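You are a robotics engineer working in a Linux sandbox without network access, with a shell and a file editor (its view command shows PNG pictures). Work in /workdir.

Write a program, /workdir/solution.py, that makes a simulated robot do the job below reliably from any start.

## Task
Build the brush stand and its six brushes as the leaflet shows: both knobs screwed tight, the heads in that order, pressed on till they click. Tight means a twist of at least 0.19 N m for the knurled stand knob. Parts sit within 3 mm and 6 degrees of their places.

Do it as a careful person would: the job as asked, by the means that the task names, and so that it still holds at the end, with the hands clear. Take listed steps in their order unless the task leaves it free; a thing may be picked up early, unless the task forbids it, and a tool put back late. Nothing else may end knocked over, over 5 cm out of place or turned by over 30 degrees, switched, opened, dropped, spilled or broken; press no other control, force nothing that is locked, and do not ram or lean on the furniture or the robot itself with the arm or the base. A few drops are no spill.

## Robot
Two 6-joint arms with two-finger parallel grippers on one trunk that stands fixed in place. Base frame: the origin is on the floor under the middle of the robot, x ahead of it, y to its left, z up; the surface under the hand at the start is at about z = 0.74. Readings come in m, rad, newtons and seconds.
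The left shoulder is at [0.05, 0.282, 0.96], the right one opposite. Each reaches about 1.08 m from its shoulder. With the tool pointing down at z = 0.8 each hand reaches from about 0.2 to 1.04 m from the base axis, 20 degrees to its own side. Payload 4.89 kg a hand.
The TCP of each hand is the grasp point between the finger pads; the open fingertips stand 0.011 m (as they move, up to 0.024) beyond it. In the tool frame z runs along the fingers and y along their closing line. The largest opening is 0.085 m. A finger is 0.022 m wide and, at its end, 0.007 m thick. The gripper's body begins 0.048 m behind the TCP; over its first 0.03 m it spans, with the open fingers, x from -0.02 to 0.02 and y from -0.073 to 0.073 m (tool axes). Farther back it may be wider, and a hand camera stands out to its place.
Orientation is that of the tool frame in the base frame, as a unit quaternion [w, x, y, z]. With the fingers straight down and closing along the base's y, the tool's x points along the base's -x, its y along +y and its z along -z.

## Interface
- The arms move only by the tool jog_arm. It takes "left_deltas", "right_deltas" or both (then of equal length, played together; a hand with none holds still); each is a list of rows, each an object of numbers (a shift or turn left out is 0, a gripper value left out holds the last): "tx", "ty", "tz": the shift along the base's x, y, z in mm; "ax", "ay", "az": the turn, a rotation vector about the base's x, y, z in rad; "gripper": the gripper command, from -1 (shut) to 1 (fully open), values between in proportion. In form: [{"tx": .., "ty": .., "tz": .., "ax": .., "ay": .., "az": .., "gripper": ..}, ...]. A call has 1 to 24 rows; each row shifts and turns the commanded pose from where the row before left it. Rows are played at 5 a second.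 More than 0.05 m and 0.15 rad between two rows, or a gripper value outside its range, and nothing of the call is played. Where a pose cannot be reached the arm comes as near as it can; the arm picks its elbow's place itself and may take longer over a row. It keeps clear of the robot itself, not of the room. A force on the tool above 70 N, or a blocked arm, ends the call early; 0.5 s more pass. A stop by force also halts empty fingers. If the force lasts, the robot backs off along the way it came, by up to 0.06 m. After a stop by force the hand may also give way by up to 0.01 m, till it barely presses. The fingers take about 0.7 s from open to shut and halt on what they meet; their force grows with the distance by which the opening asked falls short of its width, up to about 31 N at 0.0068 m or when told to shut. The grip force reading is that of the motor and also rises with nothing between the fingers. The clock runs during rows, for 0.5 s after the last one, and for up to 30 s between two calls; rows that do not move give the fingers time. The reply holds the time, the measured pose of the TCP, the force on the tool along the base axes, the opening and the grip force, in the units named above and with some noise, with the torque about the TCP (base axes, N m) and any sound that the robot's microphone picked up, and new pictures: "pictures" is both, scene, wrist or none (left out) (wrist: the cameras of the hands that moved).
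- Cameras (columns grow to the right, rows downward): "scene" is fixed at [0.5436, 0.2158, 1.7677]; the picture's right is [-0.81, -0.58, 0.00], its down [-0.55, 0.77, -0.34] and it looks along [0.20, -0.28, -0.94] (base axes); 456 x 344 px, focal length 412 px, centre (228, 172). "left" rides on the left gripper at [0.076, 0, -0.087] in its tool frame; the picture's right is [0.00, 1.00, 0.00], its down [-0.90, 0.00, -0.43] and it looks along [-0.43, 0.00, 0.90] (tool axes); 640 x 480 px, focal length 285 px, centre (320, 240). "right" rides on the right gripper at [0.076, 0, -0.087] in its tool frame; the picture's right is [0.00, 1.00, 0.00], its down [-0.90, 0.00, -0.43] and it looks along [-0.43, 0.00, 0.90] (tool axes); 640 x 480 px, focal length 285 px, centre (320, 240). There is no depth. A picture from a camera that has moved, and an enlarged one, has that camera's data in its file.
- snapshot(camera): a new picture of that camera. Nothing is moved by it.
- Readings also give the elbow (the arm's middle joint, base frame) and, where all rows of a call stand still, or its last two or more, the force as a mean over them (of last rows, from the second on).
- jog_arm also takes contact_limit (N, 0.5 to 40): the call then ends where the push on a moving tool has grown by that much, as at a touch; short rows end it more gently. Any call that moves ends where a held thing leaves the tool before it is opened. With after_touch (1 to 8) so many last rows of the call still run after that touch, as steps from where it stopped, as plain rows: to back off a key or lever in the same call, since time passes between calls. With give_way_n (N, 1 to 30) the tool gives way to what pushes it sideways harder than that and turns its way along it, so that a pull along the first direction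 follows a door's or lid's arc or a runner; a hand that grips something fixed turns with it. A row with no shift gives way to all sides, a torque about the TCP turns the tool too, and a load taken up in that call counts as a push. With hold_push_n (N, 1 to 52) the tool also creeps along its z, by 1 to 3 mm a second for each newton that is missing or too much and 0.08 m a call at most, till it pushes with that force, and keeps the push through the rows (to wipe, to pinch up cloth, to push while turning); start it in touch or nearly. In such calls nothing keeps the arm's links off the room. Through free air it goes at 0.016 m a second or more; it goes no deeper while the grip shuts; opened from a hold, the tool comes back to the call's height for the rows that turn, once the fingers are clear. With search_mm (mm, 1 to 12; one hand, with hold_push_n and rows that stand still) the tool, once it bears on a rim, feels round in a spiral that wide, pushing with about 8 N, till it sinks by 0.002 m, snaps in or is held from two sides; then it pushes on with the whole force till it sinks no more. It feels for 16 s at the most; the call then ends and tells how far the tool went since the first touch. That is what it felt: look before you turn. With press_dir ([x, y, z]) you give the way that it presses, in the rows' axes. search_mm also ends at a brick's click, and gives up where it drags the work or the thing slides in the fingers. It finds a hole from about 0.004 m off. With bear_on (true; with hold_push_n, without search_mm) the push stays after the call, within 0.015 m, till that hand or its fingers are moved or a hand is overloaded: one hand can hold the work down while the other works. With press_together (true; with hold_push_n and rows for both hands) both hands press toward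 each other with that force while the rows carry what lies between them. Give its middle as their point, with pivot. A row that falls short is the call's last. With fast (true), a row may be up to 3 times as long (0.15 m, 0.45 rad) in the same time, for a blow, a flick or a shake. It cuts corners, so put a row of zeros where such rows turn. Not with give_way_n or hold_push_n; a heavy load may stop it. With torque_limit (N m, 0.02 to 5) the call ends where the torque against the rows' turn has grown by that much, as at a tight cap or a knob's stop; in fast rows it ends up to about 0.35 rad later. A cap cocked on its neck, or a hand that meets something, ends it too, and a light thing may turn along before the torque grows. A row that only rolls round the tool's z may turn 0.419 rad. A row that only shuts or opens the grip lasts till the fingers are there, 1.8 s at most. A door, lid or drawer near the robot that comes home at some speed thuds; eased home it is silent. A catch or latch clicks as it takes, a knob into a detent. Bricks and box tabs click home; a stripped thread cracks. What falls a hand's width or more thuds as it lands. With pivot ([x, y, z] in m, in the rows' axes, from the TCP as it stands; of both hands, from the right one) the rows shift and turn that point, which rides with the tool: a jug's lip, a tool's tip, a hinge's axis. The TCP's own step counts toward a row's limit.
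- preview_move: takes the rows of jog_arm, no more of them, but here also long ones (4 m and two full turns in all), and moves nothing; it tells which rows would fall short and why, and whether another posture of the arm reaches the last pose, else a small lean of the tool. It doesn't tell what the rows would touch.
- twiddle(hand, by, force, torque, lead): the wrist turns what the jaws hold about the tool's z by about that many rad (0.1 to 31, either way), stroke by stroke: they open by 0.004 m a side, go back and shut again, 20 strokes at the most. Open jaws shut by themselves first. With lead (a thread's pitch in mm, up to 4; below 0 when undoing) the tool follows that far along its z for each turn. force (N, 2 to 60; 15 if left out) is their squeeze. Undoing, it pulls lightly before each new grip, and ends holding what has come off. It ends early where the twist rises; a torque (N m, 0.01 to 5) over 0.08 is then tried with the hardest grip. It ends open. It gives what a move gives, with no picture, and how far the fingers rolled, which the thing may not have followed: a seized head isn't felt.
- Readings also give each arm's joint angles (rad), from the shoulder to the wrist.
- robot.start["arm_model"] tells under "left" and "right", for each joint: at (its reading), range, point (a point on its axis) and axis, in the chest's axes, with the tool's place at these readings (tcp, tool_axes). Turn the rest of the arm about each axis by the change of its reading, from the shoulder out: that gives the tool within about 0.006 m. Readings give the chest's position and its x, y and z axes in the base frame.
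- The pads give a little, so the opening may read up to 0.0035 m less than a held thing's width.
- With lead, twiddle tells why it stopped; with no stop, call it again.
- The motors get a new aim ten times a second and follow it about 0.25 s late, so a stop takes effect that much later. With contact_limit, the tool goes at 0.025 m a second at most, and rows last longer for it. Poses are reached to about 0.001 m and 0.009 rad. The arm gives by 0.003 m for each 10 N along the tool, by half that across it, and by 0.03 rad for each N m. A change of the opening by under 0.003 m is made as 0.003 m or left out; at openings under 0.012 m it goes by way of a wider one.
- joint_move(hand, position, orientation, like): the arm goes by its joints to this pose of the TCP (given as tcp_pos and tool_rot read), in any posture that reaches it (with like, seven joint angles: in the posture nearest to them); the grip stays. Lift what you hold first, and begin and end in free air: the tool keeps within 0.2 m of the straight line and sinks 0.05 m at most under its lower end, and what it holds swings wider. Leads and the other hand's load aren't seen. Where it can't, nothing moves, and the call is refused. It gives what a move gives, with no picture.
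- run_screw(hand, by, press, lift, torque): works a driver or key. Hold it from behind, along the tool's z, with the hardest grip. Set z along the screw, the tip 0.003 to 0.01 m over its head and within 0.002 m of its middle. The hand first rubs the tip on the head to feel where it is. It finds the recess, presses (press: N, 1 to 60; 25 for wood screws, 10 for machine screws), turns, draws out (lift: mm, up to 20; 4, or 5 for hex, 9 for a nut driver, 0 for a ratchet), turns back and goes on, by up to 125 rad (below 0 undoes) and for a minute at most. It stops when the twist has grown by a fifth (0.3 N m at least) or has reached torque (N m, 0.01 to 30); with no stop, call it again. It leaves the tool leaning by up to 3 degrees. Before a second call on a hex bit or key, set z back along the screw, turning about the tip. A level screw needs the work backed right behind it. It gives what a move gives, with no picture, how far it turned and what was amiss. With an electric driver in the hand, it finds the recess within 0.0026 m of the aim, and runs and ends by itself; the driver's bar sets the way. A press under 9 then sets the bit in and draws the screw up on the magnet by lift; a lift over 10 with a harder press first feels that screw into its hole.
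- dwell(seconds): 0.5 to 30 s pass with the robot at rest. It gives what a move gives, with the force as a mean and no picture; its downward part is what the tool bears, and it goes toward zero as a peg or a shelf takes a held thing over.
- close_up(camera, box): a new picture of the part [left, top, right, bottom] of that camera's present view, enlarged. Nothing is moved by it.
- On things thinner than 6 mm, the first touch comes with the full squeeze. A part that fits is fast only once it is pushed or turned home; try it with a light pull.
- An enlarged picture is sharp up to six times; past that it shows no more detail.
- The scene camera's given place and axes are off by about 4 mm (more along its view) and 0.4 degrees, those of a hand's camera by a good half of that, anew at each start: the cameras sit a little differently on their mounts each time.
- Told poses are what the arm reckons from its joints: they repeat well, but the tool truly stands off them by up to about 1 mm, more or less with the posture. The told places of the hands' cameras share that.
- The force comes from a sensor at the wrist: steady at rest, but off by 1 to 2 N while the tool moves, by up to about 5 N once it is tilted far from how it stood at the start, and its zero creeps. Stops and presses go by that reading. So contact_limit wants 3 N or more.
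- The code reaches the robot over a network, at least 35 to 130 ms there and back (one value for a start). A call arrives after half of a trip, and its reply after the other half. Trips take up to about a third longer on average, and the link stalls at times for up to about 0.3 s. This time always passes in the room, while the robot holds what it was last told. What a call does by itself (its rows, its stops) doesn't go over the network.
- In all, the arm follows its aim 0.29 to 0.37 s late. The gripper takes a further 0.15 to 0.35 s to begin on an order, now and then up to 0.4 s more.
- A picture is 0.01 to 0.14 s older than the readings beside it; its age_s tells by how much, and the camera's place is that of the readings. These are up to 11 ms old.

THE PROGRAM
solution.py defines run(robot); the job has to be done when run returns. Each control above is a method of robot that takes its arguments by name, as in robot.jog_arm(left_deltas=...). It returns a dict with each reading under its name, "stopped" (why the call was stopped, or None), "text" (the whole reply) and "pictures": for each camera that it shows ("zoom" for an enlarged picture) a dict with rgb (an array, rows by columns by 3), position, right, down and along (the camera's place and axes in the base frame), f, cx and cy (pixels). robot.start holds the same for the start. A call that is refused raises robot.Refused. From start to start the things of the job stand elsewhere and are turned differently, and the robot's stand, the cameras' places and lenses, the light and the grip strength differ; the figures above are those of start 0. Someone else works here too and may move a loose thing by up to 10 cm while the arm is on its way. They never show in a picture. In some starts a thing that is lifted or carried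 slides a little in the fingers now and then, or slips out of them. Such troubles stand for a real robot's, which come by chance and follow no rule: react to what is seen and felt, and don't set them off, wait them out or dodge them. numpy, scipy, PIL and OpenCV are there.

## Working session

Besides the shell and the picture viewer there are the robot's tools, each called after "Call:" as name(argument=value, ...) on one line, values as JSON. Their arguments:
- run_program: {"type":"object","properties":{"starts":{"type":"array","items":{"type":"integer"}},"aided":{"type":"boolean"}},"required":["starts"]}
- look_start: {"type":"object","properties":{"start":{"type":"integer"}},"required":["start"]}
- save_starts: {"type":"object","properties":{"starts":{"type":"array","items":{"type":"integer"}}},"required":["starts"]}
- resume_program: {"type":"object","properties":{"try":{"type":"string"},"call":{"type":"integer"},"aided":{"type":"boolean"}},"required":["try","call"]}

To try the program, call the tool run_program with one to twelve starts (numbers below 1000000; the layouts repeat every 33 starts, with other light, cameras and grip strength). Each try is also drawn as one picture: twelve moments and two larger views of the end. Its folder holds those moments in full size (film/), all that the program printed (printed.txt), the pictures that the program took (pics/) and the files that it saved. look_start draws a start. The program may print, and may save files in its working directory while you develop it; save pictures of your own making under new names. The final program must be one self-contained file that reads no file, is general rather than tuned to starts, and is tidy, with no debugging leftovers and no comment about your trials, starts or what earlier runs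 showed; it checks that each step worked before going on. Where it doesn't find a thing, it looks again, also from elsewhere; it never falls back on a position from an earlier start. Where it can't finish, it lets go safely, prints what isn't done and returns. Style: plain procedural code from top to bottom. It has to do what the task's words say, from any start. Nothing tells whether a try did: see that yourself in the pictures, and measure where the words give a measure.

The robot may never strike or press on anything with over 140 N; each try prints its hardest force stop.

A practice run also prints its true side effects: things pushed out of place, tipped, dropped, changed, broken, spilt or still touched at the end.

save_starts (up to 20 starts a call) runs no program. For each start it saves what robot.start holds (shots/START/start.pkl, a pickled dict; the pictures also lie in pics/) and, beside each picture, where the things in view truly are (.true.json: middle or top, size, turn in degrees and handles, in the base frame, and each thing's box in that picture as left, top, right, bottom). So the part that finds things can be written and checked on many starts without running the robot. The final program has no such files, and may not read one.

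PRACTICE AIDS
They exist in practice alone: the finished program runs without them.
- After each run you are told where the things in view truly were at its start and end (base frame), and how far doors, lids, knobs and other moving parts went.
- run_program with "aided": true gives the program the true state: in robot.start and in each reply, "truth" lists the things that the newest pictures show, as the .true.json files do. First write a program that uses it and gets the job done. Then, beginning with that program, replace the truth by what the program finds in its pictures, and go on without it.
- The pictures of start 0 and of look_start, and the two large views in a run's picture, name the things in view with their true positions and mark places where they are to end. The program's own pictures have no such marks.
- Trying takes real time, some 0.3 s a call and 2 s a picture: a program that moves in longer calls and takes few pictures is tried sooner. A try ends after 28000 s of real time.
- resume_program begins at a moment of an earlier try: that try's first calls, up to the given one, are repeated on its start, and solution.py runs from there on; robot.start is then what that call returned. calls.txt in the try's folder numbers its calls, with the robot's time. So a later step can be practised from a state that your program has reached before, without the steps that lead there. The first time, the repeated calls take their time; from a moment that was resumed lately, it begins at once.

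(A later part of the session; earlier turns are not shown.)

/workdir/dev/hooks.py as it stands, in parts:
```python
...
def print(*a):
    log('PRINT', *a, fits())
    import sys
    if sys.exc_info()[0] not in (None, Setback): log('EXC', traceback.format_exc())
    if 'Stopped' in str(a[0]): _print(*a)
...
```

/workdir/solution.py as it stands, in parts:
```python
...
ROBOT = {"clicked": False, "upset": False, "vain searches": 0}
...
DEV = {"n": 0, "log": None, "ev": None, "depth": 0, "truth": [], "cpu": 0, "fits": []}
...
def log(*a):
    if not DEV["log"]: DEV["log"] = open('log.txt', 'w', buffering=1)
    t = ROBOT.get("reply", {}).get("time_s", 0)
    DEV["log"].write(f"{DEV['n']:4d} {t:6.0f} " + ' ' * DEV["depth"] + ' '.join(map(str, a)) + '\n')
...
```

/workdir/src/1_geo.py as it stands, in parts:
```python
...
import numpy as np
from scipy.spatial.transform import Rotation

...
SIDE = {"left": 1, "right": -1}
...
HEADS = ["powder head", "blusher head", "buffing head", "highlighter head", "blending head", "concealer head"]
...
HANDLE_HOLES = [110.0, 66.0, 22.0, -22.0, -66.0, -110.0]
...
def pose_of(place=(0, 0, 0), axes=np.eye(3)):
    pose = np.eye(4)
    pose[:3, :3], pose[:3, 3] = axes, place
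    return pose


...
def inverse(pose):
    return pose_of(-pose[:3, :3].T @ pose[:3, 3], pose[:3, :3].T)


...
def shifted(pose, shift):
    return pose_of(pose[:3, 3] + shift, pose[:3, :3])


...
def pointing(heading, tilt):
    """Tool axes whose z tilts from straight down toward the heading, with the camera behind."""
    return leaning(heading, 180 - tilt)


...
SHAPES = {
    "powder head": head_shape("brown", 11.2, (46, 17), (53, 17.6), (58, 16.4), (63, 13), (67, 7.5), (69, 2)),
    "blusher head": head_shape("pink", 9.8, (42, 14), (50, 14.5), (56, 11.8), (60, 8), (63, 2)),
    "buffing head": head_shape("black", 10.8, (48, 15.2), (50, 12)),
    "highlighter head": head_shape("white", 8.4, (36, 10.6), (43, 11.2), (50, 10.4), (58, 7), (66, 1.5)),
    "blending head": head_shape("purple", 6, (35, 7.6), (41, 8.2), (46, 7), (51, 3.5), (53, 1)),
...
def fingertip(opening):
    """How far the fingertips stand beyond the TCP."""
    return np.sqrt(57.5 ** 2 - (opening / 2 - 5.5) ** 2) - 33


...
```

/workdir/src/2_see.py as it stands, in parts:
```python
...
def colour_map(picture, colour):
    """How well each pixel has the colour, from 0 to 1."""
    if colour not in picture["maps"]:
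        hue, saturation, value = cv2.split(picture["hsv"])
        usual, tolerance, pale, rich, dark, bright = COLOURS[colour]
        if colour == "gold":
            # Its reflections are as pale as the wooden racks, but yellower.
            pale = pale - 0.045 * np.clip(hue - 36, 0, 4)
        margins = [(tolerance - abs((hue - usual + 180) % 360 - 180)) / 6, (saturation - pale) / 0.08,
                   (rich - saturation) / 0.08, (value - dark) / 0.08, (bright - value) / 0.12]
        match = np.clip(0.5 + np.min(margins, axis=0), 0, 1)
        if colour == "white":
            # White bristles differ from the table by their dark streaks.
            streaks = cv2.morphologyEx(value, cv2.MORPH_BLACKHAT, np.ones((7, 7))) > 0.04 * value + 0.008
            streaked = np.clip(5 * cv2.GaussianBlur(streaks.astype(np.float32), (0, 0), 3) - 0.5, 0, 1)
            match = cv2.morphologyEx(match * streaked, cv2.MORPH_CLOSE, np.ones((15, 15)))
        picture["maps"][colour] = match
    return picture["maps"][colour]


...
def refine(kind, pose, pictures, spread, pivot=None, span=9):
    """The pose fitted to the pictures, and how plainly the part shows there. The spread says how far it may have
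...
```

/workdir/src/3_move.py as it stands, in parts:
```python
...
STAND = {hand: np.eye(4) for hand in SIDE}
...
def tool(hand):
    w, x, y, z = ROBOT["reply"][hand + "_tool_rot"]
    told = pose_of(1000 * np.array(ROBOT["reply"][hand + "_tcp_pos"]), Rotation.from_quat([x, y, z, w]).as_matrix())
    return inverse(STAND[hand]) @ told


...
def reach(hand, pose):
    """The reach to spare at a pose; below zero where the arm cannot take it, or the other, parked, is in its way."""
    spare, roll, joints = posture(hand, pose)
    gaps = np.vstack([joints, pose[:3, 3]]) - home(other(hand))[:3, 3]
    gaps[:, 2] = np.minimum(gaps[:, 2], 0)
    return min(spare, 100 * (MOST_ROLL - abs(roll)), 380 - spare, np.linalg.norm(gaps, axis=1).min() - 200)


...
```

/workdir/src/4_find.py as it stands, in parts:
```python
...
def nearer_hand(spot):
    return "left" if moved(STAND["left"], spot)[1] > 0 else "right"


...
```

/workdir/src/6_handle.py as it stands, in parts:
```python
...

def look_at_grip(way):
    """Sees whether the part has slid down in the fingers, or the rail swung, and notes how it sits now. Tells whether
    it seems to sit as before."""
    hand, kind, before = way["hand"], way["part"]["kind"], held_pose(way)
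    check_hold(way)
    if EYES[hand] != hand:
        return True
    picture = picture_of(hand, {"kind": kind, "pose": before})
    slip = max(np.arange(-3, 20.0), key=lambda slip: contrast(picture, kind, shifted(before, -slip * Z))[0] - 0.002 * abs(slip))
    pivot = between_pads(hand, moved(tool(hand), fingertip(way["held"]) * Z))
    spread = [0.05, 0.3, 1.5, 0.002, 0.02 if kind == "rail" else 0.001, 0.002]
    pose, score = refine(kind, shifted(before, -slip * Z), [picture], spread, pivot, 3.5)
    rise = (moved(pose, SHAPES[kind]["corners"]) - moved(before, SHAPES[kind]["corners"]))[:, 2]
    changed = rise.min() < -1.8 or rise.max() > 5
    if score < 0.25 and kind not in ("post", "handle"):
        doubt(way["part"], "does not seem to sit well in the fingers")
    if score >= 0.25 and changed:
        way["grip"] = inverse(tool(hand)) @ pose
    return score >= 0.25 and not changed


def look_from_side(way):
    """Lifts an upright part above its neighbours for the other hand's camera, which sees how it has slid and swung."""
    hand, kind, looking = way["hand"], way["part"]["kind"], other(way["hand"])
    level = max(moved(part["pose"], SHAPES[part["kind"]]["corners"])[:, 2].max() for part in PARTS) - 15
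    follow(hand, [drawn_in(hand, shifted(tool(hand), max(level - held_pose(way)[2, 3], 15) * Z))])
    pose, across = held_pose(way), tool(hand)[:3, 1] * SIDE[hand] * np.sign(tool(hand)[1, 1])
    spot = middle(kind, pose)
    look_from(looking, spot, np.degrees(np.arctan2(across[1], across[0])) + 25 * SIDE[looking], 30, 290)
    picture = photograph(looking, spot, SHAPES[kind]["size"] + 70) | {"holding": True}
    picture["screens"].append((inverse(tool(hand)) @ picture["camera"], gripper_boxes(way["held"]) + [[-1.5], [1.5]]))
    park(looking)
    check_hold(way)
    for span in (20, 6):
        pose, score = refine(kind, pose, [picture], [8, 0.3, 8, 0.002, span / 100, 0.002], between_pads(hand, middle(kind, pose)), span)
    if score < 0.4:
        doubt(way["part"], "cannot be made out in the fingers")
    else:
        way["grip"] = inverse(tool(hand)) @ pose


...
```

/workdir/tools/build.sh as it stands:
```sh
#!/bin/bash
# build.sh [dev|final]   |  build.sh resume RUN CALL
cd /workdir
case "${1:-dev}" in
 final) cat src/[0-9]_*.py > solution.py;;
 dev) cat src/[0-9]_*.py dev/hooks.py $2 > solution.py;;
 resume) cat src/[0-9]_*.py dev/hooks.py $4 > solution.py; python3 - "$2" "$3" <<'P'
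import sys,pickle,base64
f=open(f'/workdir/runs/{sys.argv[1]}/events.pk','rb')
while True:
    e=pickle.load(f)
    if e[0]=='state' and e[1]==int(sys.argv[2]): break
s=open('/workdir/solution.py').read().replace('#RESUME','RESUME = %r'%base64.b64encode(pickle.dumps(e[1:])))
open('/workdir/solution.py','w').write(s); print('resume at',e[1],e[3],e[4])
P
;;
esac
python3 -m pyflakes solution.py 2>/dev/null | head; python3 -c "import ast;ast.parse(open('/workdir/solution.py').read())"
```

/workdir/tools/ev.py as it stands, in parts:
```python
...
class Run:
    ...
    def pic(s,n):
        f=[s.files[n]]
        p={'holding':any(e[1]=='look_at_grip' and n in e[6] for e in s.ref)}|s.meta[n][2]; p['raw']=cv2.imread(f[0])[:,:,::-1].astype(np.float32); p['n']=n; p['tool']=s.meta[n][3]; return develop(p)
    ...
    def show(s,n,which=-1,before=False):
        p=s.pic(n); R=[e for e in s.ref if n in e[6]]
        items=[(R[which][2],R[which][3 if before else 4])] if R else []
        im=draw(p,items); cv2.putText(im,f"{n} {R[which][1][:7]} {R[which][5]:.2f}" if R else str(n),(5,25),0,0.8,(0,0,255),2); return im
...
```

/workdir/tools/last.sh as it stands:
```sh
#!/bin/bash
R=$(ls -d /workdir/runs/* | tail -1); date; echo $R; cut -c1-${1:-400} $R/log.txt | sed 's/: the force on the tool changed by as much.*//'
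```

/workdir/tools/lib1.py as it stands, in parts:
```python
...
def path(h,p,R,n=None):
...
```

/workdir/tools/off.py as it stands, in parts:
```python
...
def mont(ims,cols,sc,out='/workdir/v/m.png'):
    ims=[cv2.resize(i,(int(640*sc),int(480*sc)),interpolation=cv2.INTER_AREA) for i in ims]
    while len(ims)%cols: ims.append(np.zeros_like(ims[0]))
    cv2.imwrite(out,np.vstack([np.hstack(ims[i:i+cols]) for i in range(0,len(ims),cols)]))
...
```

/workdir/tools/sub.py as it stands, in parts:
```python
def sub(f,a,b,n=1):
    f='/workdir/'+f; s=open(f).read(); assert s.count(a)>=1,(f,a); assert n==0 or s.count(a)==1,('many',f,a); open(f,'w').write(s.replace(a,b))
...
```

```bash
cd /workdir && python3 - <<'P'
exec(open('/workdir/tools/ev.py').read().split("if __name__")[0])
ims=[]
for run,lo,hi in (('042_start347',270,276),('042_start348',255,261),('042_start358',237,243),('042_start358',256,264),('042_start355',190,206),('042_start357',160,177)):
    r=Run(run); R=[e for e in r.ref if lo<=e[6][0]<=hi and e[1] in('last_look','look_at_grip')]; e=R[-1]; print(run,[(x[1],x[6],round(x[5],2)) for x in R]); ims.append(r.show(e[6][0]))
mont(ims,3,0.7)
P
```

```text
042_start347 [('last_look', [276], np.float32(0.38))]
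042_start348 [('last_look', [261], np.float32(0.2))]
042_start358 [('last_look', [243], np.float32(0.2))]
042_start358 [('last_look', [259], np.float32(0.2)), ('look_at_grip', [264], np.float32(0.23))]
042_start355 [('last_look', [193], np.float32(0.65)), ('look_at_grip', [198], np.float32(0.4)), ('look_at_grip', [200], np.float32(0.45)), ('look_at_grip', [206], np.float32(0.19))]
042_start357 [('last_look', [170], np.float32(0.82)), ('look_at_grip', [175], np.float32(0.36)), ('look_at_grip', [177], np.float32(0.24))]
```

View /workdir/v/m.png

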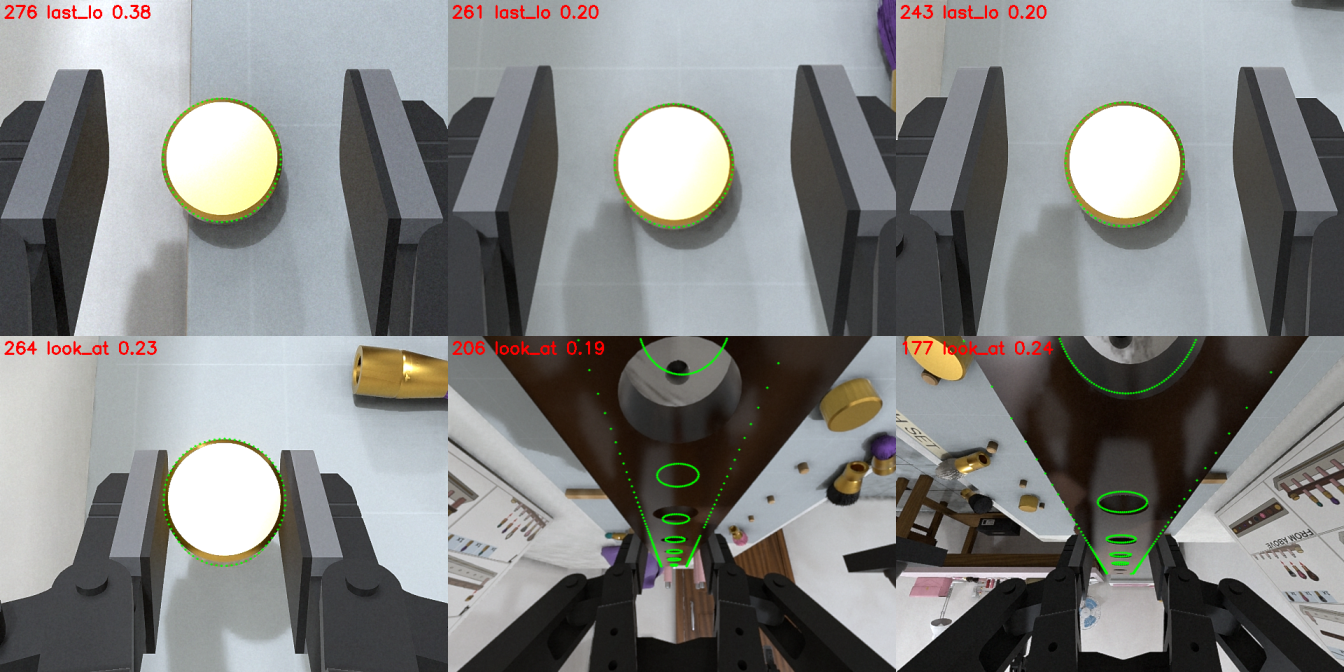

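```bash
cd /workdir && python3 - <<'P'
import sys; sys.path.insert(0,'/workdir/tools')
from sub import *
sub('src/2_see.py','''        if colour == "white":
''','''        if colour == "gold":
            # Glare that gold surrounds is gold, too.
            match = np.maximum(match, binary_fill_holes(match > 0.3) & (picture["raw"][..., 0] > 245))
        elif colour == "white":
''')
sub('src/1_geo.py','from scipy.spatial','from scipy.ndimage import binary_fill_holes\nfrom scipy.spatial')
P
python3 - <<'P'
exec(open('/workdir/tools/ev.py').read().split("if __name__")[0])
import time
for run,n in (('042_start347',276),('042_start348',261),('042_start358',243),('042_start358',264)):
    r=Run(run); e=[e for e in r.ref if n in e[6]][-1]; p=r.pic(n); t=time.process_time(); colour_map(p,'gold'); t=time.process_time()-t
    print(run,n,round(e[5],2),round(refine(e[2],e[3],[p],e[7],*e[8],**e[9])[1],2),round(t,3))
P
f(){ awk -v a=$2 -v b=$3 '$1>=a && $1<=b' runs/042_start$1/log.txt | grep -E "side|press|sighted|inspect|bear" | sed 's/open.*//; s/  */ /g' | cut -c1-120; echo; }; f 359 114 181; f 359 646 725; f 346 627 702; f 355 691 771
```

```text
042_start347 276 0.38 0.38 0.02
042_start348 261 0.2 1.0 0.017
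042_start358 243 0.2 0.99 0.015
042_start358 264 0.23 0.88 0.013
 118 120 inspect -> right post True 0.94 [ 70. -251.9 -19.4] h-55 l0.3 
 131 144 side post ['0.50', '0.72'] [ 1.2 -0.4 -1.2] swing0.1
 136 152 press -> [ 0.6 155.5 -0.3] h167 l0.2 F[ 0.2 -3.2 9.4] 
 142 161 side post ['0.51', '0.72'] [ 0.1 -0.1 0.3] swing-0.1
 147 168 press -> [ -0. 154.1 -5.3] h96 l0.7 F[ 1.9 -4.8 2. ] 
 152 174 press -> [ 1.4 154.2 -0.9] h144 l0.7 F[-0.9 -3.4 9.2] 
 158 181 press -> [ 1.3 156.4 -0. ] h-176 l0.3 F[ 0.1 -2. 8.9] 
 163 187 press -> [ -0.4 156.7 -0.4] h-122 l0.6 F[-0.2 -2.6 9.5] 
 168 193 press -> [ -1.5 155.1 -0.2] h-163 l0.4 F[-0.1 -2.7 10.2] 
 174 199 press -> [ -0.1 153.4 -7.2] h-160 l0.2 F[ 4.5 -2.3 2.3] 
 181 210 inspect -> right post True 0.88 [ -0.9 155. -9.7] h-34 l0.2 

 646 1321 inspect -> left blusher head True 0.83 [-0. 66.2 85. ] h-41 l0.5 
 651 1330 inspect -> right buffing head True 0.93 [ -17. -289.8 -12.2] h91 l81.4 
 655 1338 inspect -> right handle True 0.92 [ -0.2 21.6 -10.5] h76 l0.2 
 655 1338 sighted -> [-0.1 21.9 85. ] h0 l0.0 
 670 1370 side buffing head ['0.78', '0.78'] [-0. -0.4 -2.1] swing2.8
 676 1378 press -> [-0.4 22.6 93.1] h161 l0.5 F[ 1.1 -3.3 10.1] 
 682 1388 side buffing head ['0.81', '0.81'] [ 0.5 -1. -0.2] swing-0.4
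 686 1395 press -> [-0.4 22.1 92.9] h151 l0.5 F[ 0.8 -3.4 9.6] 
 692 1402 press -> [ 1.2 21.8 92.6] h151 l0.5 F[ 0.7 -2.9 9.6] 
 698 1408 press -> [-0.3 22.3 92.8] h144 l0.5 F[ 1.1 -2.9 10.1] 
 703 1415 press -> [-0.8 23.1 92.8] h178 l0.5 F[ 1.2 -2.4 9.7] 
 709 1422 press -> [-1.6 22.4 92.6] h-176 l0.7 F[ 0.8 -3.2 10.2] 
 714 1428 press -> [-1.1 20.5 89.9] h166 l0.4 F[ 1.2 -2.8 8.2] 
 721 1434 bear_down -> 98.3:10 97.5:12 96.2:15 95.1:15 93.8:16 92.4:18 88.4:13 

 627 1372 inspect -> left buffing head True 0.85 [-0.4 22. 85.1] h20 l1.7 
 632 1382 inspect -> right highlighter head True 0.77 [-184.1 -81.3 -12.1] h103 l85.5 
 636 1389 inspect -> right handle True 0.90 [ -0.6 -21.6 -11.1] h14 l0.3 
 636 1389 sighted -> [ 0. -21.4 85. ] h0 l0.0 
 650 1418 side highlighter head ['0.76', '0.75'] [-0.7 -0.8 -0.9] swing1.3
 656 1426 press -> [ -0.1 -21.7 94.3] h-172 l0.7 F[-2.1 -1.8 10.2] 
 662 1435 side highlighter head ['0.79', '0.79'] [ 0.4 -0.4 -0.4] swing0.1
 666 1441 press -> [ -0. -21.2 93.6] h-180 l0.8 F[-2.4 -1.7 10.3] 
 671 1447 press -> [ 1.9 -21.2 93.4] h-166 l0.7 F[-2.5 -1.4 9.2] 
 677 1454 press -> [ -0.1 -19.9 93.5] h-166 l0.9 F[-2.4 -1.7 10.6] 
 682 1460 press -> [ -0.8 -20.4 93.4] h170 l0.7 F[-2.2 -1.6 9. ] 
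 687 1465 press -> [ -1.8 -21.4 93.3] h-166 l0.8 F[-2.2 -1.5 10.7] 
 692 1471 press -> [ -0.7 -22.8 88.8] h-169 l0.6 F[-1.9 -1.6 8.1] 
 695 1474 bear_down -> 96.7:11 96.0:14 92.1:11 
 702 1484 inspect -> right highlighter head True 0.65 [ -0.4 -21.7 85.5] h27 l0.7 

 697 1527 inspect -> right buffing head True 0.86 [-162.9 -50.9 -12.2] h-91 l82.0 
 701 1535 inspect -> right handle True 0.90 [ -0.3 21.5 -10.7] h58 l0.3 
 701 1535 sighted -> [ 0.1 22.1 85. ] h0 l0.0 
 715 1564 side buffing head ['0.82', '0.82'] [ 0.4 -0.6 -0.9] swing0.5
 719 1571 press -> [ 0.5 21.9 93. ] h-163 l0.8 F[ 1.1 -0.5 10.6] 
 725 1581 side buffing head ['0.79', '0.79'] [ 0. -0.6 -0.1] swing1.1
 731 1590 press -> [-0.5 22.5 93. ] h-177 l1.2 F[ 1.6 -0.7 10. ] 
 736 1596 press -> [ 0.6 22.1 93.1] h-154 l1.1 F[ 1.1 -0.7 11.3] 
 742 1603 press -> [ 0.6 22.8 93.2] h-166 l0.8 F[ 1.3 -0.9 10.8] 
 748 1610 press -> [-1. 22.6 93.1] h170 l0.9 F[ 1.9 -1.1 9.9] 
 753 1616 press -> [-1. 21.9 93. ] h160 l0.9 F[ 1.6 -1. 9.9] 
 758 1623 press -> [-0.4 21. 86.8] h-172 l0.6 F[ 1.8 -0.7 8.7] 
 762 1627 bear_down -> 94.5:10 93.0:12 91.8:13 86.6:7 
 771 1640 inspect -> right buffing head True 0.84 [-0.2 21.9 85.2] h-19 l1.1 
```

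```bash
cd /workdir && python3 - <<'P'
import sys; sys.path.insert(0,'/workdir/tools')
from sub import *
sub('src/2_see.py','binary_fill_holes(match > 0.3)','binary_fill_holes(cv2.dilate(match, np.ones((5, 5))) > 0.3)')
sub('src/6_handle.py','''def look_at_grip(way):''','''def note_slip(way, pose):
    """Notes that the held part is seen at a pose; the pads still hold it midway between them."""
    grip = inverse(tool(way["hand"])) @ pose
    way["grip"] = shifted(grip, (way["grip"] - grip)[1, 3] * Y)


def look_at_grip(way):''')
sub('src/6_handle.py','''    if score >= 0.25 and changed:
        way["grip"] = inverse(tool(hand)) @ pose''','''    if score >= 0.25 and changed:
        note_slip(way, pose)''')
sub('src/6_handle.py','''    else:
        way["grip"] = inverse(tool(hand)) @ pose''','''    else:
        note_slip(way, pose)''')
sub('src/6_handle.py','[8, 0.3, 8, 0.002, span / 100, 0.002]','[8, 0.1, 8, 0.002, span / 100, 0.002]')
P
python3 - <<'P'
exec(open('/workdir/tools/ev.py').read().split("if __name__")[0])
for run,n in (('042_start347',276),('042_start347',284),('042_start348',261)):
    r=Run(run); e=[e for e in r.ref if abs(e[6][0]-n)<3 and e[1]=='last_look'][-1]; p=r.pic(e[6][0])
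    print(run,n,round(e[5],2),round(refine(e[2],e[3],[p],e[7],*e[8],**e[9])[1],2), p['raw'][240,320], p['raw'][200,320],p['raw'][300,330])
P
for s in 341 342 346 347 348 352 353 355 358 359 360; do grep -h " side .* head" runs/042_start$s/log.txt | sed 's/.*\] \[/[/' | tr -d '[]' | awk -v s=$s '{x+=$1;y+=$2;z+=$3;n++} END {printf "%s n%d x%.1f y%.1f z%.1f | ", s,n,x/n,y/n,z/n}'; done; echo; grep -h "HEARD" runs/042_*/log.txt | awk '{print $5}' | sort | uniq -c; grep -h "bear_down ->" runs/042_*/log.txt | awk '{m=0; for(i=5;i<=NF;i++){split($i,a,":"); if(a[2]>m)m=a[2]}; print m}' | sort -n | uniq -c | tr '\n' ' '
```

```text
042_start347 276 0.38 0.38 [233. 221. 142.] [228. 222. 171.] [233. 199. 111.]
042_start347 284 0.4 0.4 [236. 227. 147.] [240. 232. 178.] [233. 202. 110.]
042_start348 261 0.2 1.0 [255. 255. 222.] [255. 254. 242.] [255. 255. 169.]
341 n6 x0.4 y-0.1 z0.5 | 342 n6 x-0.8 y0.0 z0.9 | 346 n7 x-0.1 y-0.1 z-0.2 | 347 n7 x-0.5 y-0.1 z0.6 | 348 n6 x-0.1 y-0.1 z0.5 | 352 n7 x-0.8 y0.0 z0.3 | 353 n6 x0.1 y-0.1 z-0.4 | 355 n7 x0.5 y-0.2 z-0.6 | 358 n6 x-0.1 y-0.2 z1.4 | 359 n9 x0.7 y0.1 z0.7 | 360 n6 x0.7 y-0.3 z0.1 | 
     66 snap
      1 6       1 10       2 11      13 12       9 13      21 14       6 15       5 16       8 17       3 18 
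```

```bash
cd /workdir && sed -i 's/& (picture\["raw"\]\[..., 0\] > 245))/\& (value > 0.95))/' src/2_see.py && python3 - <<'P'
exec(open('/workdir/tools/ev.py').read().split("if __name__")[0])
for run,n in (('042_start347',276),('042_start348',261)):
    r=Run(run); e=[e for e in r.ref if abs(e[6][0]-n)<3 and e[1]=='last_look'][-1]; p=r.pic(e[6][0])
    print(run,n,round(e[5],2),round(refine(e[2],e[3],[p],e[7],*e[8],**e[9])[1],2))
for y0 in (-100,-50,0,50,100):
    for h in SIDE: STAND[h]=pose_of((816,y0,778))
    for t in (0,15):
        print(y0,t,[round(reach(nearer_hand(np.array([0,y,0])),pose_of(np.array([0,y,85+SHAPES[k]['size']+fingertip(0)+30]),pointing(0,t)))) for k,y in zip(HEADS,HANDLE_HOLES)])
P
```

```text
042_start347 276 0.38 1.0
042_start348 261 0.2 1.0
-100 0 [21, 34, 56, 67, 86, 101]
-100 15 [81, 94, 118, 131, 151, 167]
-50 0 [43, 26, 35, 48, 69, 87]
-50 15 [104, 86, 96, 111, 133, 151]
0 0 [62, 47, 33, 27, 50, 70]
0 15 [125, 109, 93, 88, 112, 133]
50 0 [78, 66, 54, 30, 29, 51]
50 15 [143, 129, 116, 91, 89, 112]
100 0 [92, 82, 73, 51, 37, 29]
100 15 [159, 147, 136, 113, 97, 88]
```

```bash
cd /workdir && cat > dev/x_press.py <<'P'

_click_on = click_on
def click_on(way):
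    k = int(np.asarray(ROBOT["controls"].start["pictures"]["scene"]["rgb"]).sum()) % 6
    if way["part"]["kind"] == HEADS[k] and not DEV.get("skipped"):
        DEV["skipped"] = True; log('PRINT forced no click', HEADS[k])
        return ROBOT["clicked"]
    return _click_on(way)
P
tools/build.sh dev dev/x_press.py; cp solution.py dev/solution_044.py
```

```text
(no output)
```

Call:
run_program(starts=[1,357,46,37,361,402,405,416])

```text
start 1: the program ran to its end; ended at 1587 s after 715 calls; force stops 0; side effects: none; picture: runs/044_start1/film.png
truly, at the start (base frame, m): brush rail middle [0.921, 0.05, 0.772], turned -90.0 degrees; square stand post middle [0.886, -0.202, 0.794], turned -90.0 degrees; square stand post middle [0.886, -0.258, 0.794], turned -90.0 degrees; brush handle middle [0.766, 0.36, 0.81], turned -90.0 degrees; brush handle middle [0.766, 0.3, 0.81], turned -90.0 degrees; brush handle middle [0.826, 0.36, 0.81], turned -90.0 degrees; brush handle middle [0.826, 0.3, 0.81], turned -90.0 degrees; brush handle middle [0.886, 0.36, 0.81], turned -90.0 degrees; brush handle middle [0.886, 0.3, 0.81], turned -90.0 degrees; knurled stand knob middle [0.825, -0.293, 0.767], turned 134.0 degrees; knurled stand knob middle [0.605, -0.129, 0.753], turned -88.0 degrees; powder brush head middle [0.602, -0.016, 0.766], turned 153.0 degrees; blusher brush head middle [0.833, 0.437, 0.752], turned 109.0 degrees; buffing brush head middle [0.64, -0.196, 0.769], turned 64.0 degrees; highlighter brush head middle [0.688, 0.359, 0.769], turned 165.0 degrees; blending brush head middle [0.728, -0.264, 0.766], turned 37.0 degrees
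truly, at the end (base frame, m): brush rail middle [0.817, 0.05, 0.827], turned -90.0 degrees; square stand post middle [0.816, -0.105, 0.804], turned -92.0 degrees; brush handle middle [0.816, -0.016, 0.82], turned -133.0 degrees; brush handle middle [0.816, -0.06, 0.82], turned -123.0 degrees; brush handle middle [0.816, 0.072, 0.82], turned -95.0 degrees; brush handle middle [0.816, 0.028, 0.82], turned -131.0 degrees; brush handle middle [0.816, 0.16, 0.82], turned -95.0 degrees; brush handle middle [0.816, 0.116, 0.82], turned -91.0 degrees; knurled stand knob middle [0.816, 0.205, 0.84], turned 77.0 degrees; knurled stand knob middle [0.816, -0.105, 0.84], turned -35.0 degrees; powder brush head middle [0.816, 0.16, 0.898], turned 166.0 degrees; blusher brush head middle [0.816, 0.116, 0.895], turned 97.0 degrees; buffing brush head middle [0.816, 0.072, 0.889], turned 168.0 degrees; highlighter brush head middle [0.816, 0.028, 0.896], turned 170.0 degrees; blending brush head middle [0.816, -0.016, 0.89], turned 161.0 degrees; concealer brush head middle [0.816, -0.06, 0.886], turned -171.0 degrees

start 357: the program ran to its end; ended at 1763 s after 827 calls; force stops 0; side effects: none; picture: runs/044_start357/film.png
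truly, at the start (base frame, m): brush rail middle [0.921, 0.1, 0.772], turned -90.0 degrees; square stand post middle [0.886, -0.152, 0.794], turned -90.0 degrees; square stand post middle [0.886, -0.208, 0.794], turned -90.0 degrees; brush handle middle [0.766, 0.41, 0.81], turned -90.0 degrees; brush handle middle [0.766, 0.35, 0.81], turned -90.0 degrees; brush handle middle [0.826, 0.41, 0.81], turned -90.0 degrees; brush handle middle [0.826, 0.35, 0.81], turned -90.0 degrees; brush handle middle [0.886, 0.41, 0.81], turned -90.0 degrees; brush handle middle [0.886, 0.35, 0.81], turned -90.0 degrees; knurled stand knob middle [0.714, 0.153, 0.767], turned -81.0 degrees; knurled stand knob middle [0.678, -0.057, 0.767], turned -10.0 degrees; powder brush head middle [0.755, -0.14, 0.772], turned -1.0 degrees; blusher brush head middle [0.764, 0.454, 0.77], turned 153.0 degrees; buffing brush head middle [0.594, -0.057, 0.76], turned 158.0 degrees; highlighter brush head middle [0.643, 0.04, 0.769], turned 92.0 degrees; blending brush head middle [0.913, -0.241, 0.766], turned 82.0 degrees
truly, at the end (base frame, m): brush rail middle [0.817, 0.1, 0.827], turned -90.0 degrees; square stand post middle [0.816, 0.255, 0.804], turned -93.0 degrees; square stand post middle [0.816, -0.055, 0.804], turned -92.0 degrees; brush handle middle [0.816, 0.034, 0.82], turned -133.0 degrees; brush handle middle [0.816, -0.01, 0.82], turned -127.0 degrees; brush handle middle [0.816, 0.122, 0.82], turned -95.0 degrees; brush handle middle [0.816, 0.078, 0.82], turned -93.0 degrees; brush handle middle [0.816, 0.21, 0.82], turned -91.0 degrees; brush handle middle [0.816, 0.166, 0.82], turned -94.0 degrees; knurled stand knob middle [0.816, 0.255, 0.84], turned -91.0 degrees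; knurled stand knob middle [0.816, -0.055, 0.84], turned -6.0 degrees; powder brush head middle [0.816, 0.21, 0.898], turned 166.0 degrees; blusher brush head middle [0.816, 0.166, 0.895], turned 175.0 degrees; buffing brush head middle [0.816, 0.122, 0.888], turned 144.0 degrees; highlighter brush head middle [0.816, 0.078, 0.897], turned -162.0 degrees; blending brush head middle [0.816, 0.034, 0.889], turned -162.0 degrees

start 46: the program ran to its end; ended at 801 s after 324 calls; force stops 0; side effects: none; picture: runs/044_start46/film.png
truly, at the start (base frame, m): brush rail middle [0.921, 0.0, 0.772], turned -90.0 degrees; square stand post middle [0.886, -0.252, 0.794], turned -90.0 degrees; square stand post middle [0.886, -0.308, 0.794], turned -90.0 degrees; brush handle middle [0.766, 0.31, 0.81], turned -90.0 degrees; brush handle middle [0.766, 0.25, 0.81], turned -90.0 degrees; brush handle middle [0.826, 0.31, 0.81], turned -90.0 degrees; brush handle middle [0.826, 0.25, 0.81], turned -90.0 degrees; brush handle middle [0.886, 0.31, 0.81], turned -90.0 degrees; brush handle middle [0.886, 0.25, 0.81], turned -90.0 degrees; knurled stand knob middle [0.828, -0.289, 0.767], turned 16.0 degrees; knurled stand knob middle [0.86, -0.384, 0.753], turned 179.0 degrees; powder brush head middle [0.732, -0.057, 0.772], turned 23.0 degrees; blusher brush head middle [0.745, 0.001, 0.77], turned -94.0 degrees; buffing brush head middle [0.683, -0.128, 0.769], turned 44.0 degrees; highlighter brush head middle [0.675, 0.299, 0.769], turned 163.0 degrees; blending brush head middle [0.604, 0.103, 0.748], turned -169.0 degrees
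truly, at the end (base frame, m): brush rail middle [0.816, 0.0, 0.827], turned -90.0 degrees; square stand post middle [0.816, -0.155, 0.804], turned -92.0 degrees; brush handle middle [0.766, 0.31, 0.81], turned -90.0 degrees; brush handle middle [0.766, 0.25, 0.81], turned -90.0 degrees; brush handle middle [0.826, 0.31, 0.81], turned -90.0 degrees; brush handle middle [0.826, 0.25, 0.81], turned -90.0 degrees; brush handle middle [0.886, 0.31, 0.81], turned -90.0 degrees; brush handle middle [0.886, 0.25, 0.81], turned -90.0 degrees; knurled stand knob middle [0.816, -0.155, 0.84], turned 0.0 degrees; knurled stand knob middle [0.86, -0.384, 0.753], turned 179.0 degrees; powder brush head middle [0.732, -0.057, 0.772], turned 23.0 degrees; blusher brush head middle [0.745, 0.001, 0.77], turned -94.0 degrees; buffing brush head middle [0.683, -0.128, 0.769], turned 44.0 degrees; highlighter brush head middle [0.675, 0.299, 0.769], turned 163.0 degrees; blending brush head middle [0.604, 0.103, 0.748], turned -169.0 degrees; concealer brush head middle [0.66, -0.074, 0.765], turned 85.0 degrees
Stopped. Not done: knob, handle, handle, handle, handle, handle, handle, powder head, blusher head, buffing head, highlighter head, blending head, concealer head

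start 37: the program ran to its end; ended at 1908 s after 894 calls; force stops 0; side effects: none; picture: runs/044_start37/film.png
truly, at the start (base frame, m): brush rail middle [0.921, -0.05, 0.772], turned -90.0 degrees; square stand post middle [0.886, -0.302, 0.794], turned -90.0 degrees; square stand post middle [0.886, -0.358, 0.794], turned -90.0 degrees; brush handle middle [0.766, 0.26, 0.81], turned -90.0 degrees; brush handle middle [0.766, 0.2, 0.81], turned -90.0 degrees; brush handle middle [0.826, 0.26, 0.81], turned -90.0 degrees; brush handle middle [0.826, 0.2, 0.81], turned -90.0 degrees; brush handle middle [0.886, 0.26, 0.81], turned -90.0 degrees; brush handle middle [0.886, 0.2, 0.81], turned -90.0 degrees; knurled stand knob middle [0.743, -0.199, 0.767], turned 119.0 degrees; knurled stand knob middle [0.825, -0.383, 0.767], turned 45.0 degrees; powder brush head middle [0.667, -0.306, 0.773], turned 128.0 degrees; blusher brush head middle [0.599, -0.078, 0.763], turned -155.0 degrees; buffing brush head middle [0.857, -0.486, 0.751], turned -158.0 degrees; highlighter brush head middle [0.632, 0.157, 0.769], turned 172.0 degrees; blending brush head middle [0.767, -0.385, 0.766], turned -177.0 degrees
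truly, at the end (base frame, m): brush rail middle [0.816, -0.051, 0.827], turned -90.0 degrees; square stand post middle [0.816, -0.205, 0.804], turned -92.0 degrees; brush handle middle [0.816, -0.116, 0.82], turned -111.0 degrees; brush handle middle [0.816, -0.16, 0.82], turned -99.0 degrees; brush handle middle [0.816, -0.028, 0.82], turned -89.0 degrees; brush handle middle [0.816, -0.072, 0.82], turned -91.0 degrees; brush handle middle [0.816, 0.06, 0.82], turned -95.0 degrees; brush handle middle [0.816, 0.016, 0.82], turned -100.0 degrees; knurled stand knob middle [0.816, -0.205, 0.84], turned 102.0 degrees; knurled stand knob middle [0.816, 0.105, 0.84], turned -32.0 degrees; powder brush head middle [0.816, 0.06, 0.898], turned -167.0 degrees; blusher brush head middle [0.816, 0.016, 0.894], turned -172.0 degrees; buffing brush head middle [0.816, -0.028, 0.889], turned -91.0 degrees; highlighter brush head middle [0.815, -0.072, 0.897], turned 165.0 degrees; blending brush head middle [0.815, -0.116, 0.89], turned 172.0 degrees; concealer brush head middle [0.921, -0.151, 0.765], turned -85.0 degrees
Stopped. Not done: concealer head

start 361: the program ran to its end; ended at 1608 s after 782 calls; force stops 0; side effects: none; picture: runs/044_start361/film.png
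truly, at the start (base frame, m): brush rail middle [0.921, 0.0, 0.772], turned -90.0 degrees; square stand post middle [0.886, -0.252, 0.794], turned -90.0 degrees; square stand post middle [0.886, -0.308, 0.794], turned -90.0 degrees; brush handle middle [0.766, 0.31, 0.81], turned -90.0 degrees; brush handle middle [0.766, 0.25, 0.81], turned -90.0 degrees; brush handle middle [0.826, 0.31, 0.81], turned -90.0 degrees; brush handle middle [0.826, 0.25, 0.81], turned -90.0 degrees; brush handle middle [0.886, 0.31, 0.81], turned -90.0 degrees; brush handle middle [0.886, 0.25, 0.81], turned -90.0 degrees; knurled stand knob middle [0.928, -0.245, 0.767], turned -168.0 degrees; knurled stand knob middle [0.601, -0.213, 0.749], turned -172.0 degrees; powder brush head middle [0.72, -0.264, 0.773], turned -8.0 degrees; blusher brush head middle [0.639, -0.077, 0.77], turned -51.0 degrees; buffing brush head middle [0.844, -0.23, 0.769], turned -110.0 degrees; highlighter brush head middle [0.932, 0.207, 0.769], turned 23.0 degrees; blending brush head middle [0.668, 0.176, 0.766], turned -49.0 degrees
truly, at the end (base frame, m): brush rail middle [0.816, -0.001, 0.827], turned -90.0 degrees; square stand post middle [0.816, -0.155, 0.804], turned -92.0 degrees; brush handle middle [0.816, -0.066, 0.82], turned -111.0 degrees; brush handle middle [0.816, -0.11, 0.82], turned -106.0 degrees; brush handle middle [0.816, 0.022, 0.82], turned -87.0 degrees; brush handle middle [0.816, -0.022, 0.82], turned -92.0 degrees; brush handle middle [0.816, 0.11, 0.82], turned -94.0 degrees; brush handle middle [0.816, 0.066, 0.82], turned -87.0 degrees; knurled stand knob middle [0.816, 0.155, 0.84], turned 114.0 degrees; knurled stand knob middle [0.816, -0.155, 0.84], turned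 168.0 degrees; powder brush head middle [0.816, 0.11, 0.898], turned 162.0 degrees; blusher brush head middle [0.816, 0.066, 0.894], turned 175.0 degrees; buffing brush head middle [0.816, 0.022, 0.888], turned 160.0 degrees; highlighter brush head middle [0.816, -0.022, 0.896], turned -172.0 degrees; blending brush head middle [0.816, -0.066, 0.89], turned -170.0 degrees; concealer brush head middle [0.816, -0.11, 0.886], turned 168.0 degrees

start 402: the program ran to its end; ended at 2195 s after 990 calls; force stops 0; side effects: none; picture: runs/044_start402/film.png
truly, at the start (base frame, m): brush rail middle [0.921, -0.1, 0.772], turned -90.0 degrees; square stand post middle [0.886, -0.352, 0.794], turned -90.0 degrees; square stand post middle [0.886, -0.408, 0.794], turned -90.0 degrees; brush handle middle [0.766, 0.21, 0.81], turned -90.0 degrees; brush handle middle [0.766, 0.15, 0.81], turned -90.0 degrees; brush handle middle [0.826, 0.21, 0.81], turned -90.0 degrees; brush handle middle [0.826, 0.15, 0.81], turned -90.0 degrees; brush handle middle [0.886, 0.21, 0.81], turned -90.0 degrees; brush handle middle [0.886, 0.15, 0.81], turned -90.0 degrees; knurled stand knob middle [0.643, -0.195, 0.767], turned 103.0 degrees; knurled stand knob middle [0.737, -0.26, 0.767], turned 62.0 degrees; powder brush head middle [0.719, 0.071, 0.772], turned 89.0 degrees; blusher brush head middle [0.707, 0.196, 0.77], turned 11.0 degrees; buffing brush head middle [0.602, -0.125, 0.761], turned 144.0 degrees; highlighter brush head middle [0.65, 0.069, 0.769], turned -108.0 degrees; blending brush head middle [0.749, -0.114, 0.766], turned -35.0 degrees
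truly, at the end (base frame, m): brush rail middle [0.816, -0.1, 0.827], turned -90.0 degrees; brush handle middle [0.816, -0.166, 0.82], turned -95.0 degrees; brush handle middle [0.816, -0.21, 0.82], turned -91.0 degrees; brush handle middle [0.816, -0.078, 0.82], turned -92.0 degrees; brush handle middle [0.816, -0.122, 0.82], turned -90.0 degrees; brush handle middle [0.816, 0.01, 0.82], turned -89.0 degrees; brush handle middle [0.816, -0.034, 0.82], turned -91.0 degrees; knurled stand knob middle [0.816, 0.055, 0.84], turned 54.0 degrees; knurled stand knob middle [0.816, -0.255, 0.84], turned 44.0 degrees; powder brush head middle [0.816, 0.01, 0.898], turned -169.0 degrees; blusher brush head middle [0.816, -0.034, 0.894], turned -141.0 degrees; buffing brush head middle [0.816, -0.078, 0.889], turned -143.0 degrees; highlighter brush head middle [0.816, -0.122, 0.896], turned -161.0 degrees; blending brush head middle [0.816, -0.166, 0.89], turned 167.0 degrees; concealer brush head middle [0.767, -0.149, 0.765], turned 175.0 degrees; purple pyjama shorts middle [0.94, 0.486, 0.773], its own corners (two of the hem, then the upper outer ends) [[0.894, 0.496, 0.741], [0.903, 0.367, 0.741], [1.007, 0.368, 0.746], [1.033, 0.516, 0.742]], the middle of its top edge [0.96, 0.41, 0.741], 18% lying open
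Stopped. Not done: concealer head

start 405: the program ran to its end; ended at 1759 s after 826 calls; force stops 0; side effects: none; picture: runs/044_start405/film.png
truly, at the start (base frame, m): brush rail middle [0.921, 0.0, 0.772], turned -90.0 degrees; square stand post middle [0.886, -0.252, 0.794], turned -90.0 degrees; square stand post middle [0.886, -0.308, 0.794], turned -90.0 degrees; brush handle middle [0.766, 0.31, 0.81], turned -90.0 degrees; brush handle middle [0.766, 0.25, 0.81], turned -90.0 degrees; brush handle middle [0.826, 0.31, 0.81], turned -90.0 degrees; brush handle middle [0.826, 0.25, 0.81], turned -90.0 degrees; brush handle middle [0.886, 0.31, 0.81], turned -90.0 degrees; brush handle middle [0.886, 0.25, 0.81], turned -90.0 degrees; knurled stand knob middle [0.728, -0.402, 0.749], turned 41.0 degrees; knurled stand knob middle [0.668, -0.275, 0.767], turned 154.0 degrees; powder brush head middle [0.714, -0.159, 0.773], turned 136.0 degrees; blusher brush head middle [0.71, 0.215, 0.77], turned -144.0 degrees; buffing brush head middle [0.815, -0.262, 0.77], turned -129.0 degrees; highlighter brush head middle [0.654, 0.041, 0.769], turned 14.0 degrees; blending brush head middle [0.802, -0.325, 0.766], turned 47.0 degrees
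truly, at the end (base frame, m): brush rail middle [0.816, 0.0, 0.827], turned -90.0 degrees; square stand post middle [0.816, 0.155, 0.804], turned -93.0 degrees; square stand post middle [0.816, -0.155, 0.804], turned -92.0 degrees; brush handle middle [0.816, -0.066, 0.82], turned -112.0 degrees; brush handle middle [0.816, -0.11, 0.82], turned -103.0 degrees; brush handle middle [0.816, 0.022, 0.82], turned -89.0 degrees; brush handle middle [0.816, -0.022, 0.82], turned -94.0 degrees; brush handle middle [0.816, 0.11, 0.82], turned -90.0 degrees; brush handle middle [0.816, 0.066, 0.82], turned -96.0 degrees; knurled stand knob middle [0.816, 0.155, 0.84], turned 62.0 degrees; knurled stand knob middle [0.816, -0.155, 0.84], turned 138.0 degrees; powder brush head middle [0.816, 0.11, 0.898], turned -163.0 degrees; blusher brush head middle [0.816, 0.066, 0.895], turned 167.0 degrees; buffing brush head middle [0.816, 0.022, 0.889], turned -164.0 degrees; highlighter brush head middle [0.815, -0.022, 0.897], turned 161.0 degrees; blending brush head middle [0.816, -0.067, 0.89], turned -173.0 degrees

start 416: the program ran to its end; ended at 1638 s after 770 calls; force stops 0; side effects: none; picture: runs/044_start416/film.png
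truly, at the start (base frame, m): brush rail middle [0.921, 0.1, 0.772], turned -90.0 degrees; square stand post middle [0.886, -0.152, 0.794], turned -90.0 degrees; square stand post middle [0.886, -0.208, 0.794], turned -90.0 degrees; brush handle middle [0.766, 0.41, 0.81], turned -90.0 degrees; brush handle middle [0.766, 0.35, 0.81], turned -90.0 degrees; brush handle middle [0.826, 0.41, 0.81], turned -90.0 degrees; brush handle middle [0.826, 0.35, 0.81], turned -90.0 degrees; brush handle middle [0.886, 0.41, 0.81], turned -90.0 degrees; brush handle middle [0.886, 0.35, 0.81], turned -90.0 degrees; knurled stand knob middle [0.833, -0.168, 0.767], turned -151.0 degrees; knurled stand knob middle [0.716, -0.237, 0.767], turned -159.0 degrees; powder brush head middle [0.641, 0.339, 0.773], turned -110.0 degrees; blusher brush head middle [0.912, 0.313, 0.77], turned 41.0 degrees; buffing brush head middle [0.798, -0.388, 0.752], turned 115.0 degrees; highlighter brush head middle [0.643, 0.399, 0.769], turned -26.0 degrees; blending brush head middle [0.771, -0.216, 0.766], turned 17.0 degrees
truly, at the end (base frame, m): brush rail middle [0.816, 0.1, 0.827], turned -90.0 degrees; square stand post middle [0.816, 0.255, 0.804], turned -93.0 degrees; square stand post middle [0.816, -0.055, 0.804], turned -93.0 degrees; brush handle middle [0.816, 0.034, 0.82], turned -133.0 degrees; brush handle middle [0.816, -0.01, 0.82], turned -124.0 degrees; brush handle middle [0.816, 0.122, 0.82], turned -91.0 degrees; brush handle middle [0.816, 0.078, 0.82], turned -88.0 degrees; brush handle middle [0.816, 0.21, 0.82], turned -90.0 degrees; brush handle middle [0.816, 0.166, 0.82], turned -86.0 degrees; knurled stand knob middle [0.816, 0.255, 0.84], turned -93.0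 degrees; knurled stand knob middle [0.816, -0.055, 0.84], turned -174.0 degrees; powder brush head middle [0.817, 0.21, 0.898], turned 164.0 degrees; blusher brush head middle [0.816, 0.166, 0.894], turned -144.0 degrees; buffing brush head middle [0.816, 0.122, 0.888], turned -37.0 degrees; highlighter brush head middle [0.816, 0.078, 0.897], turned 159.0 degrees; blending brush head middle [0.815, 0.034, 0.89], turned -179.0 degrees
```

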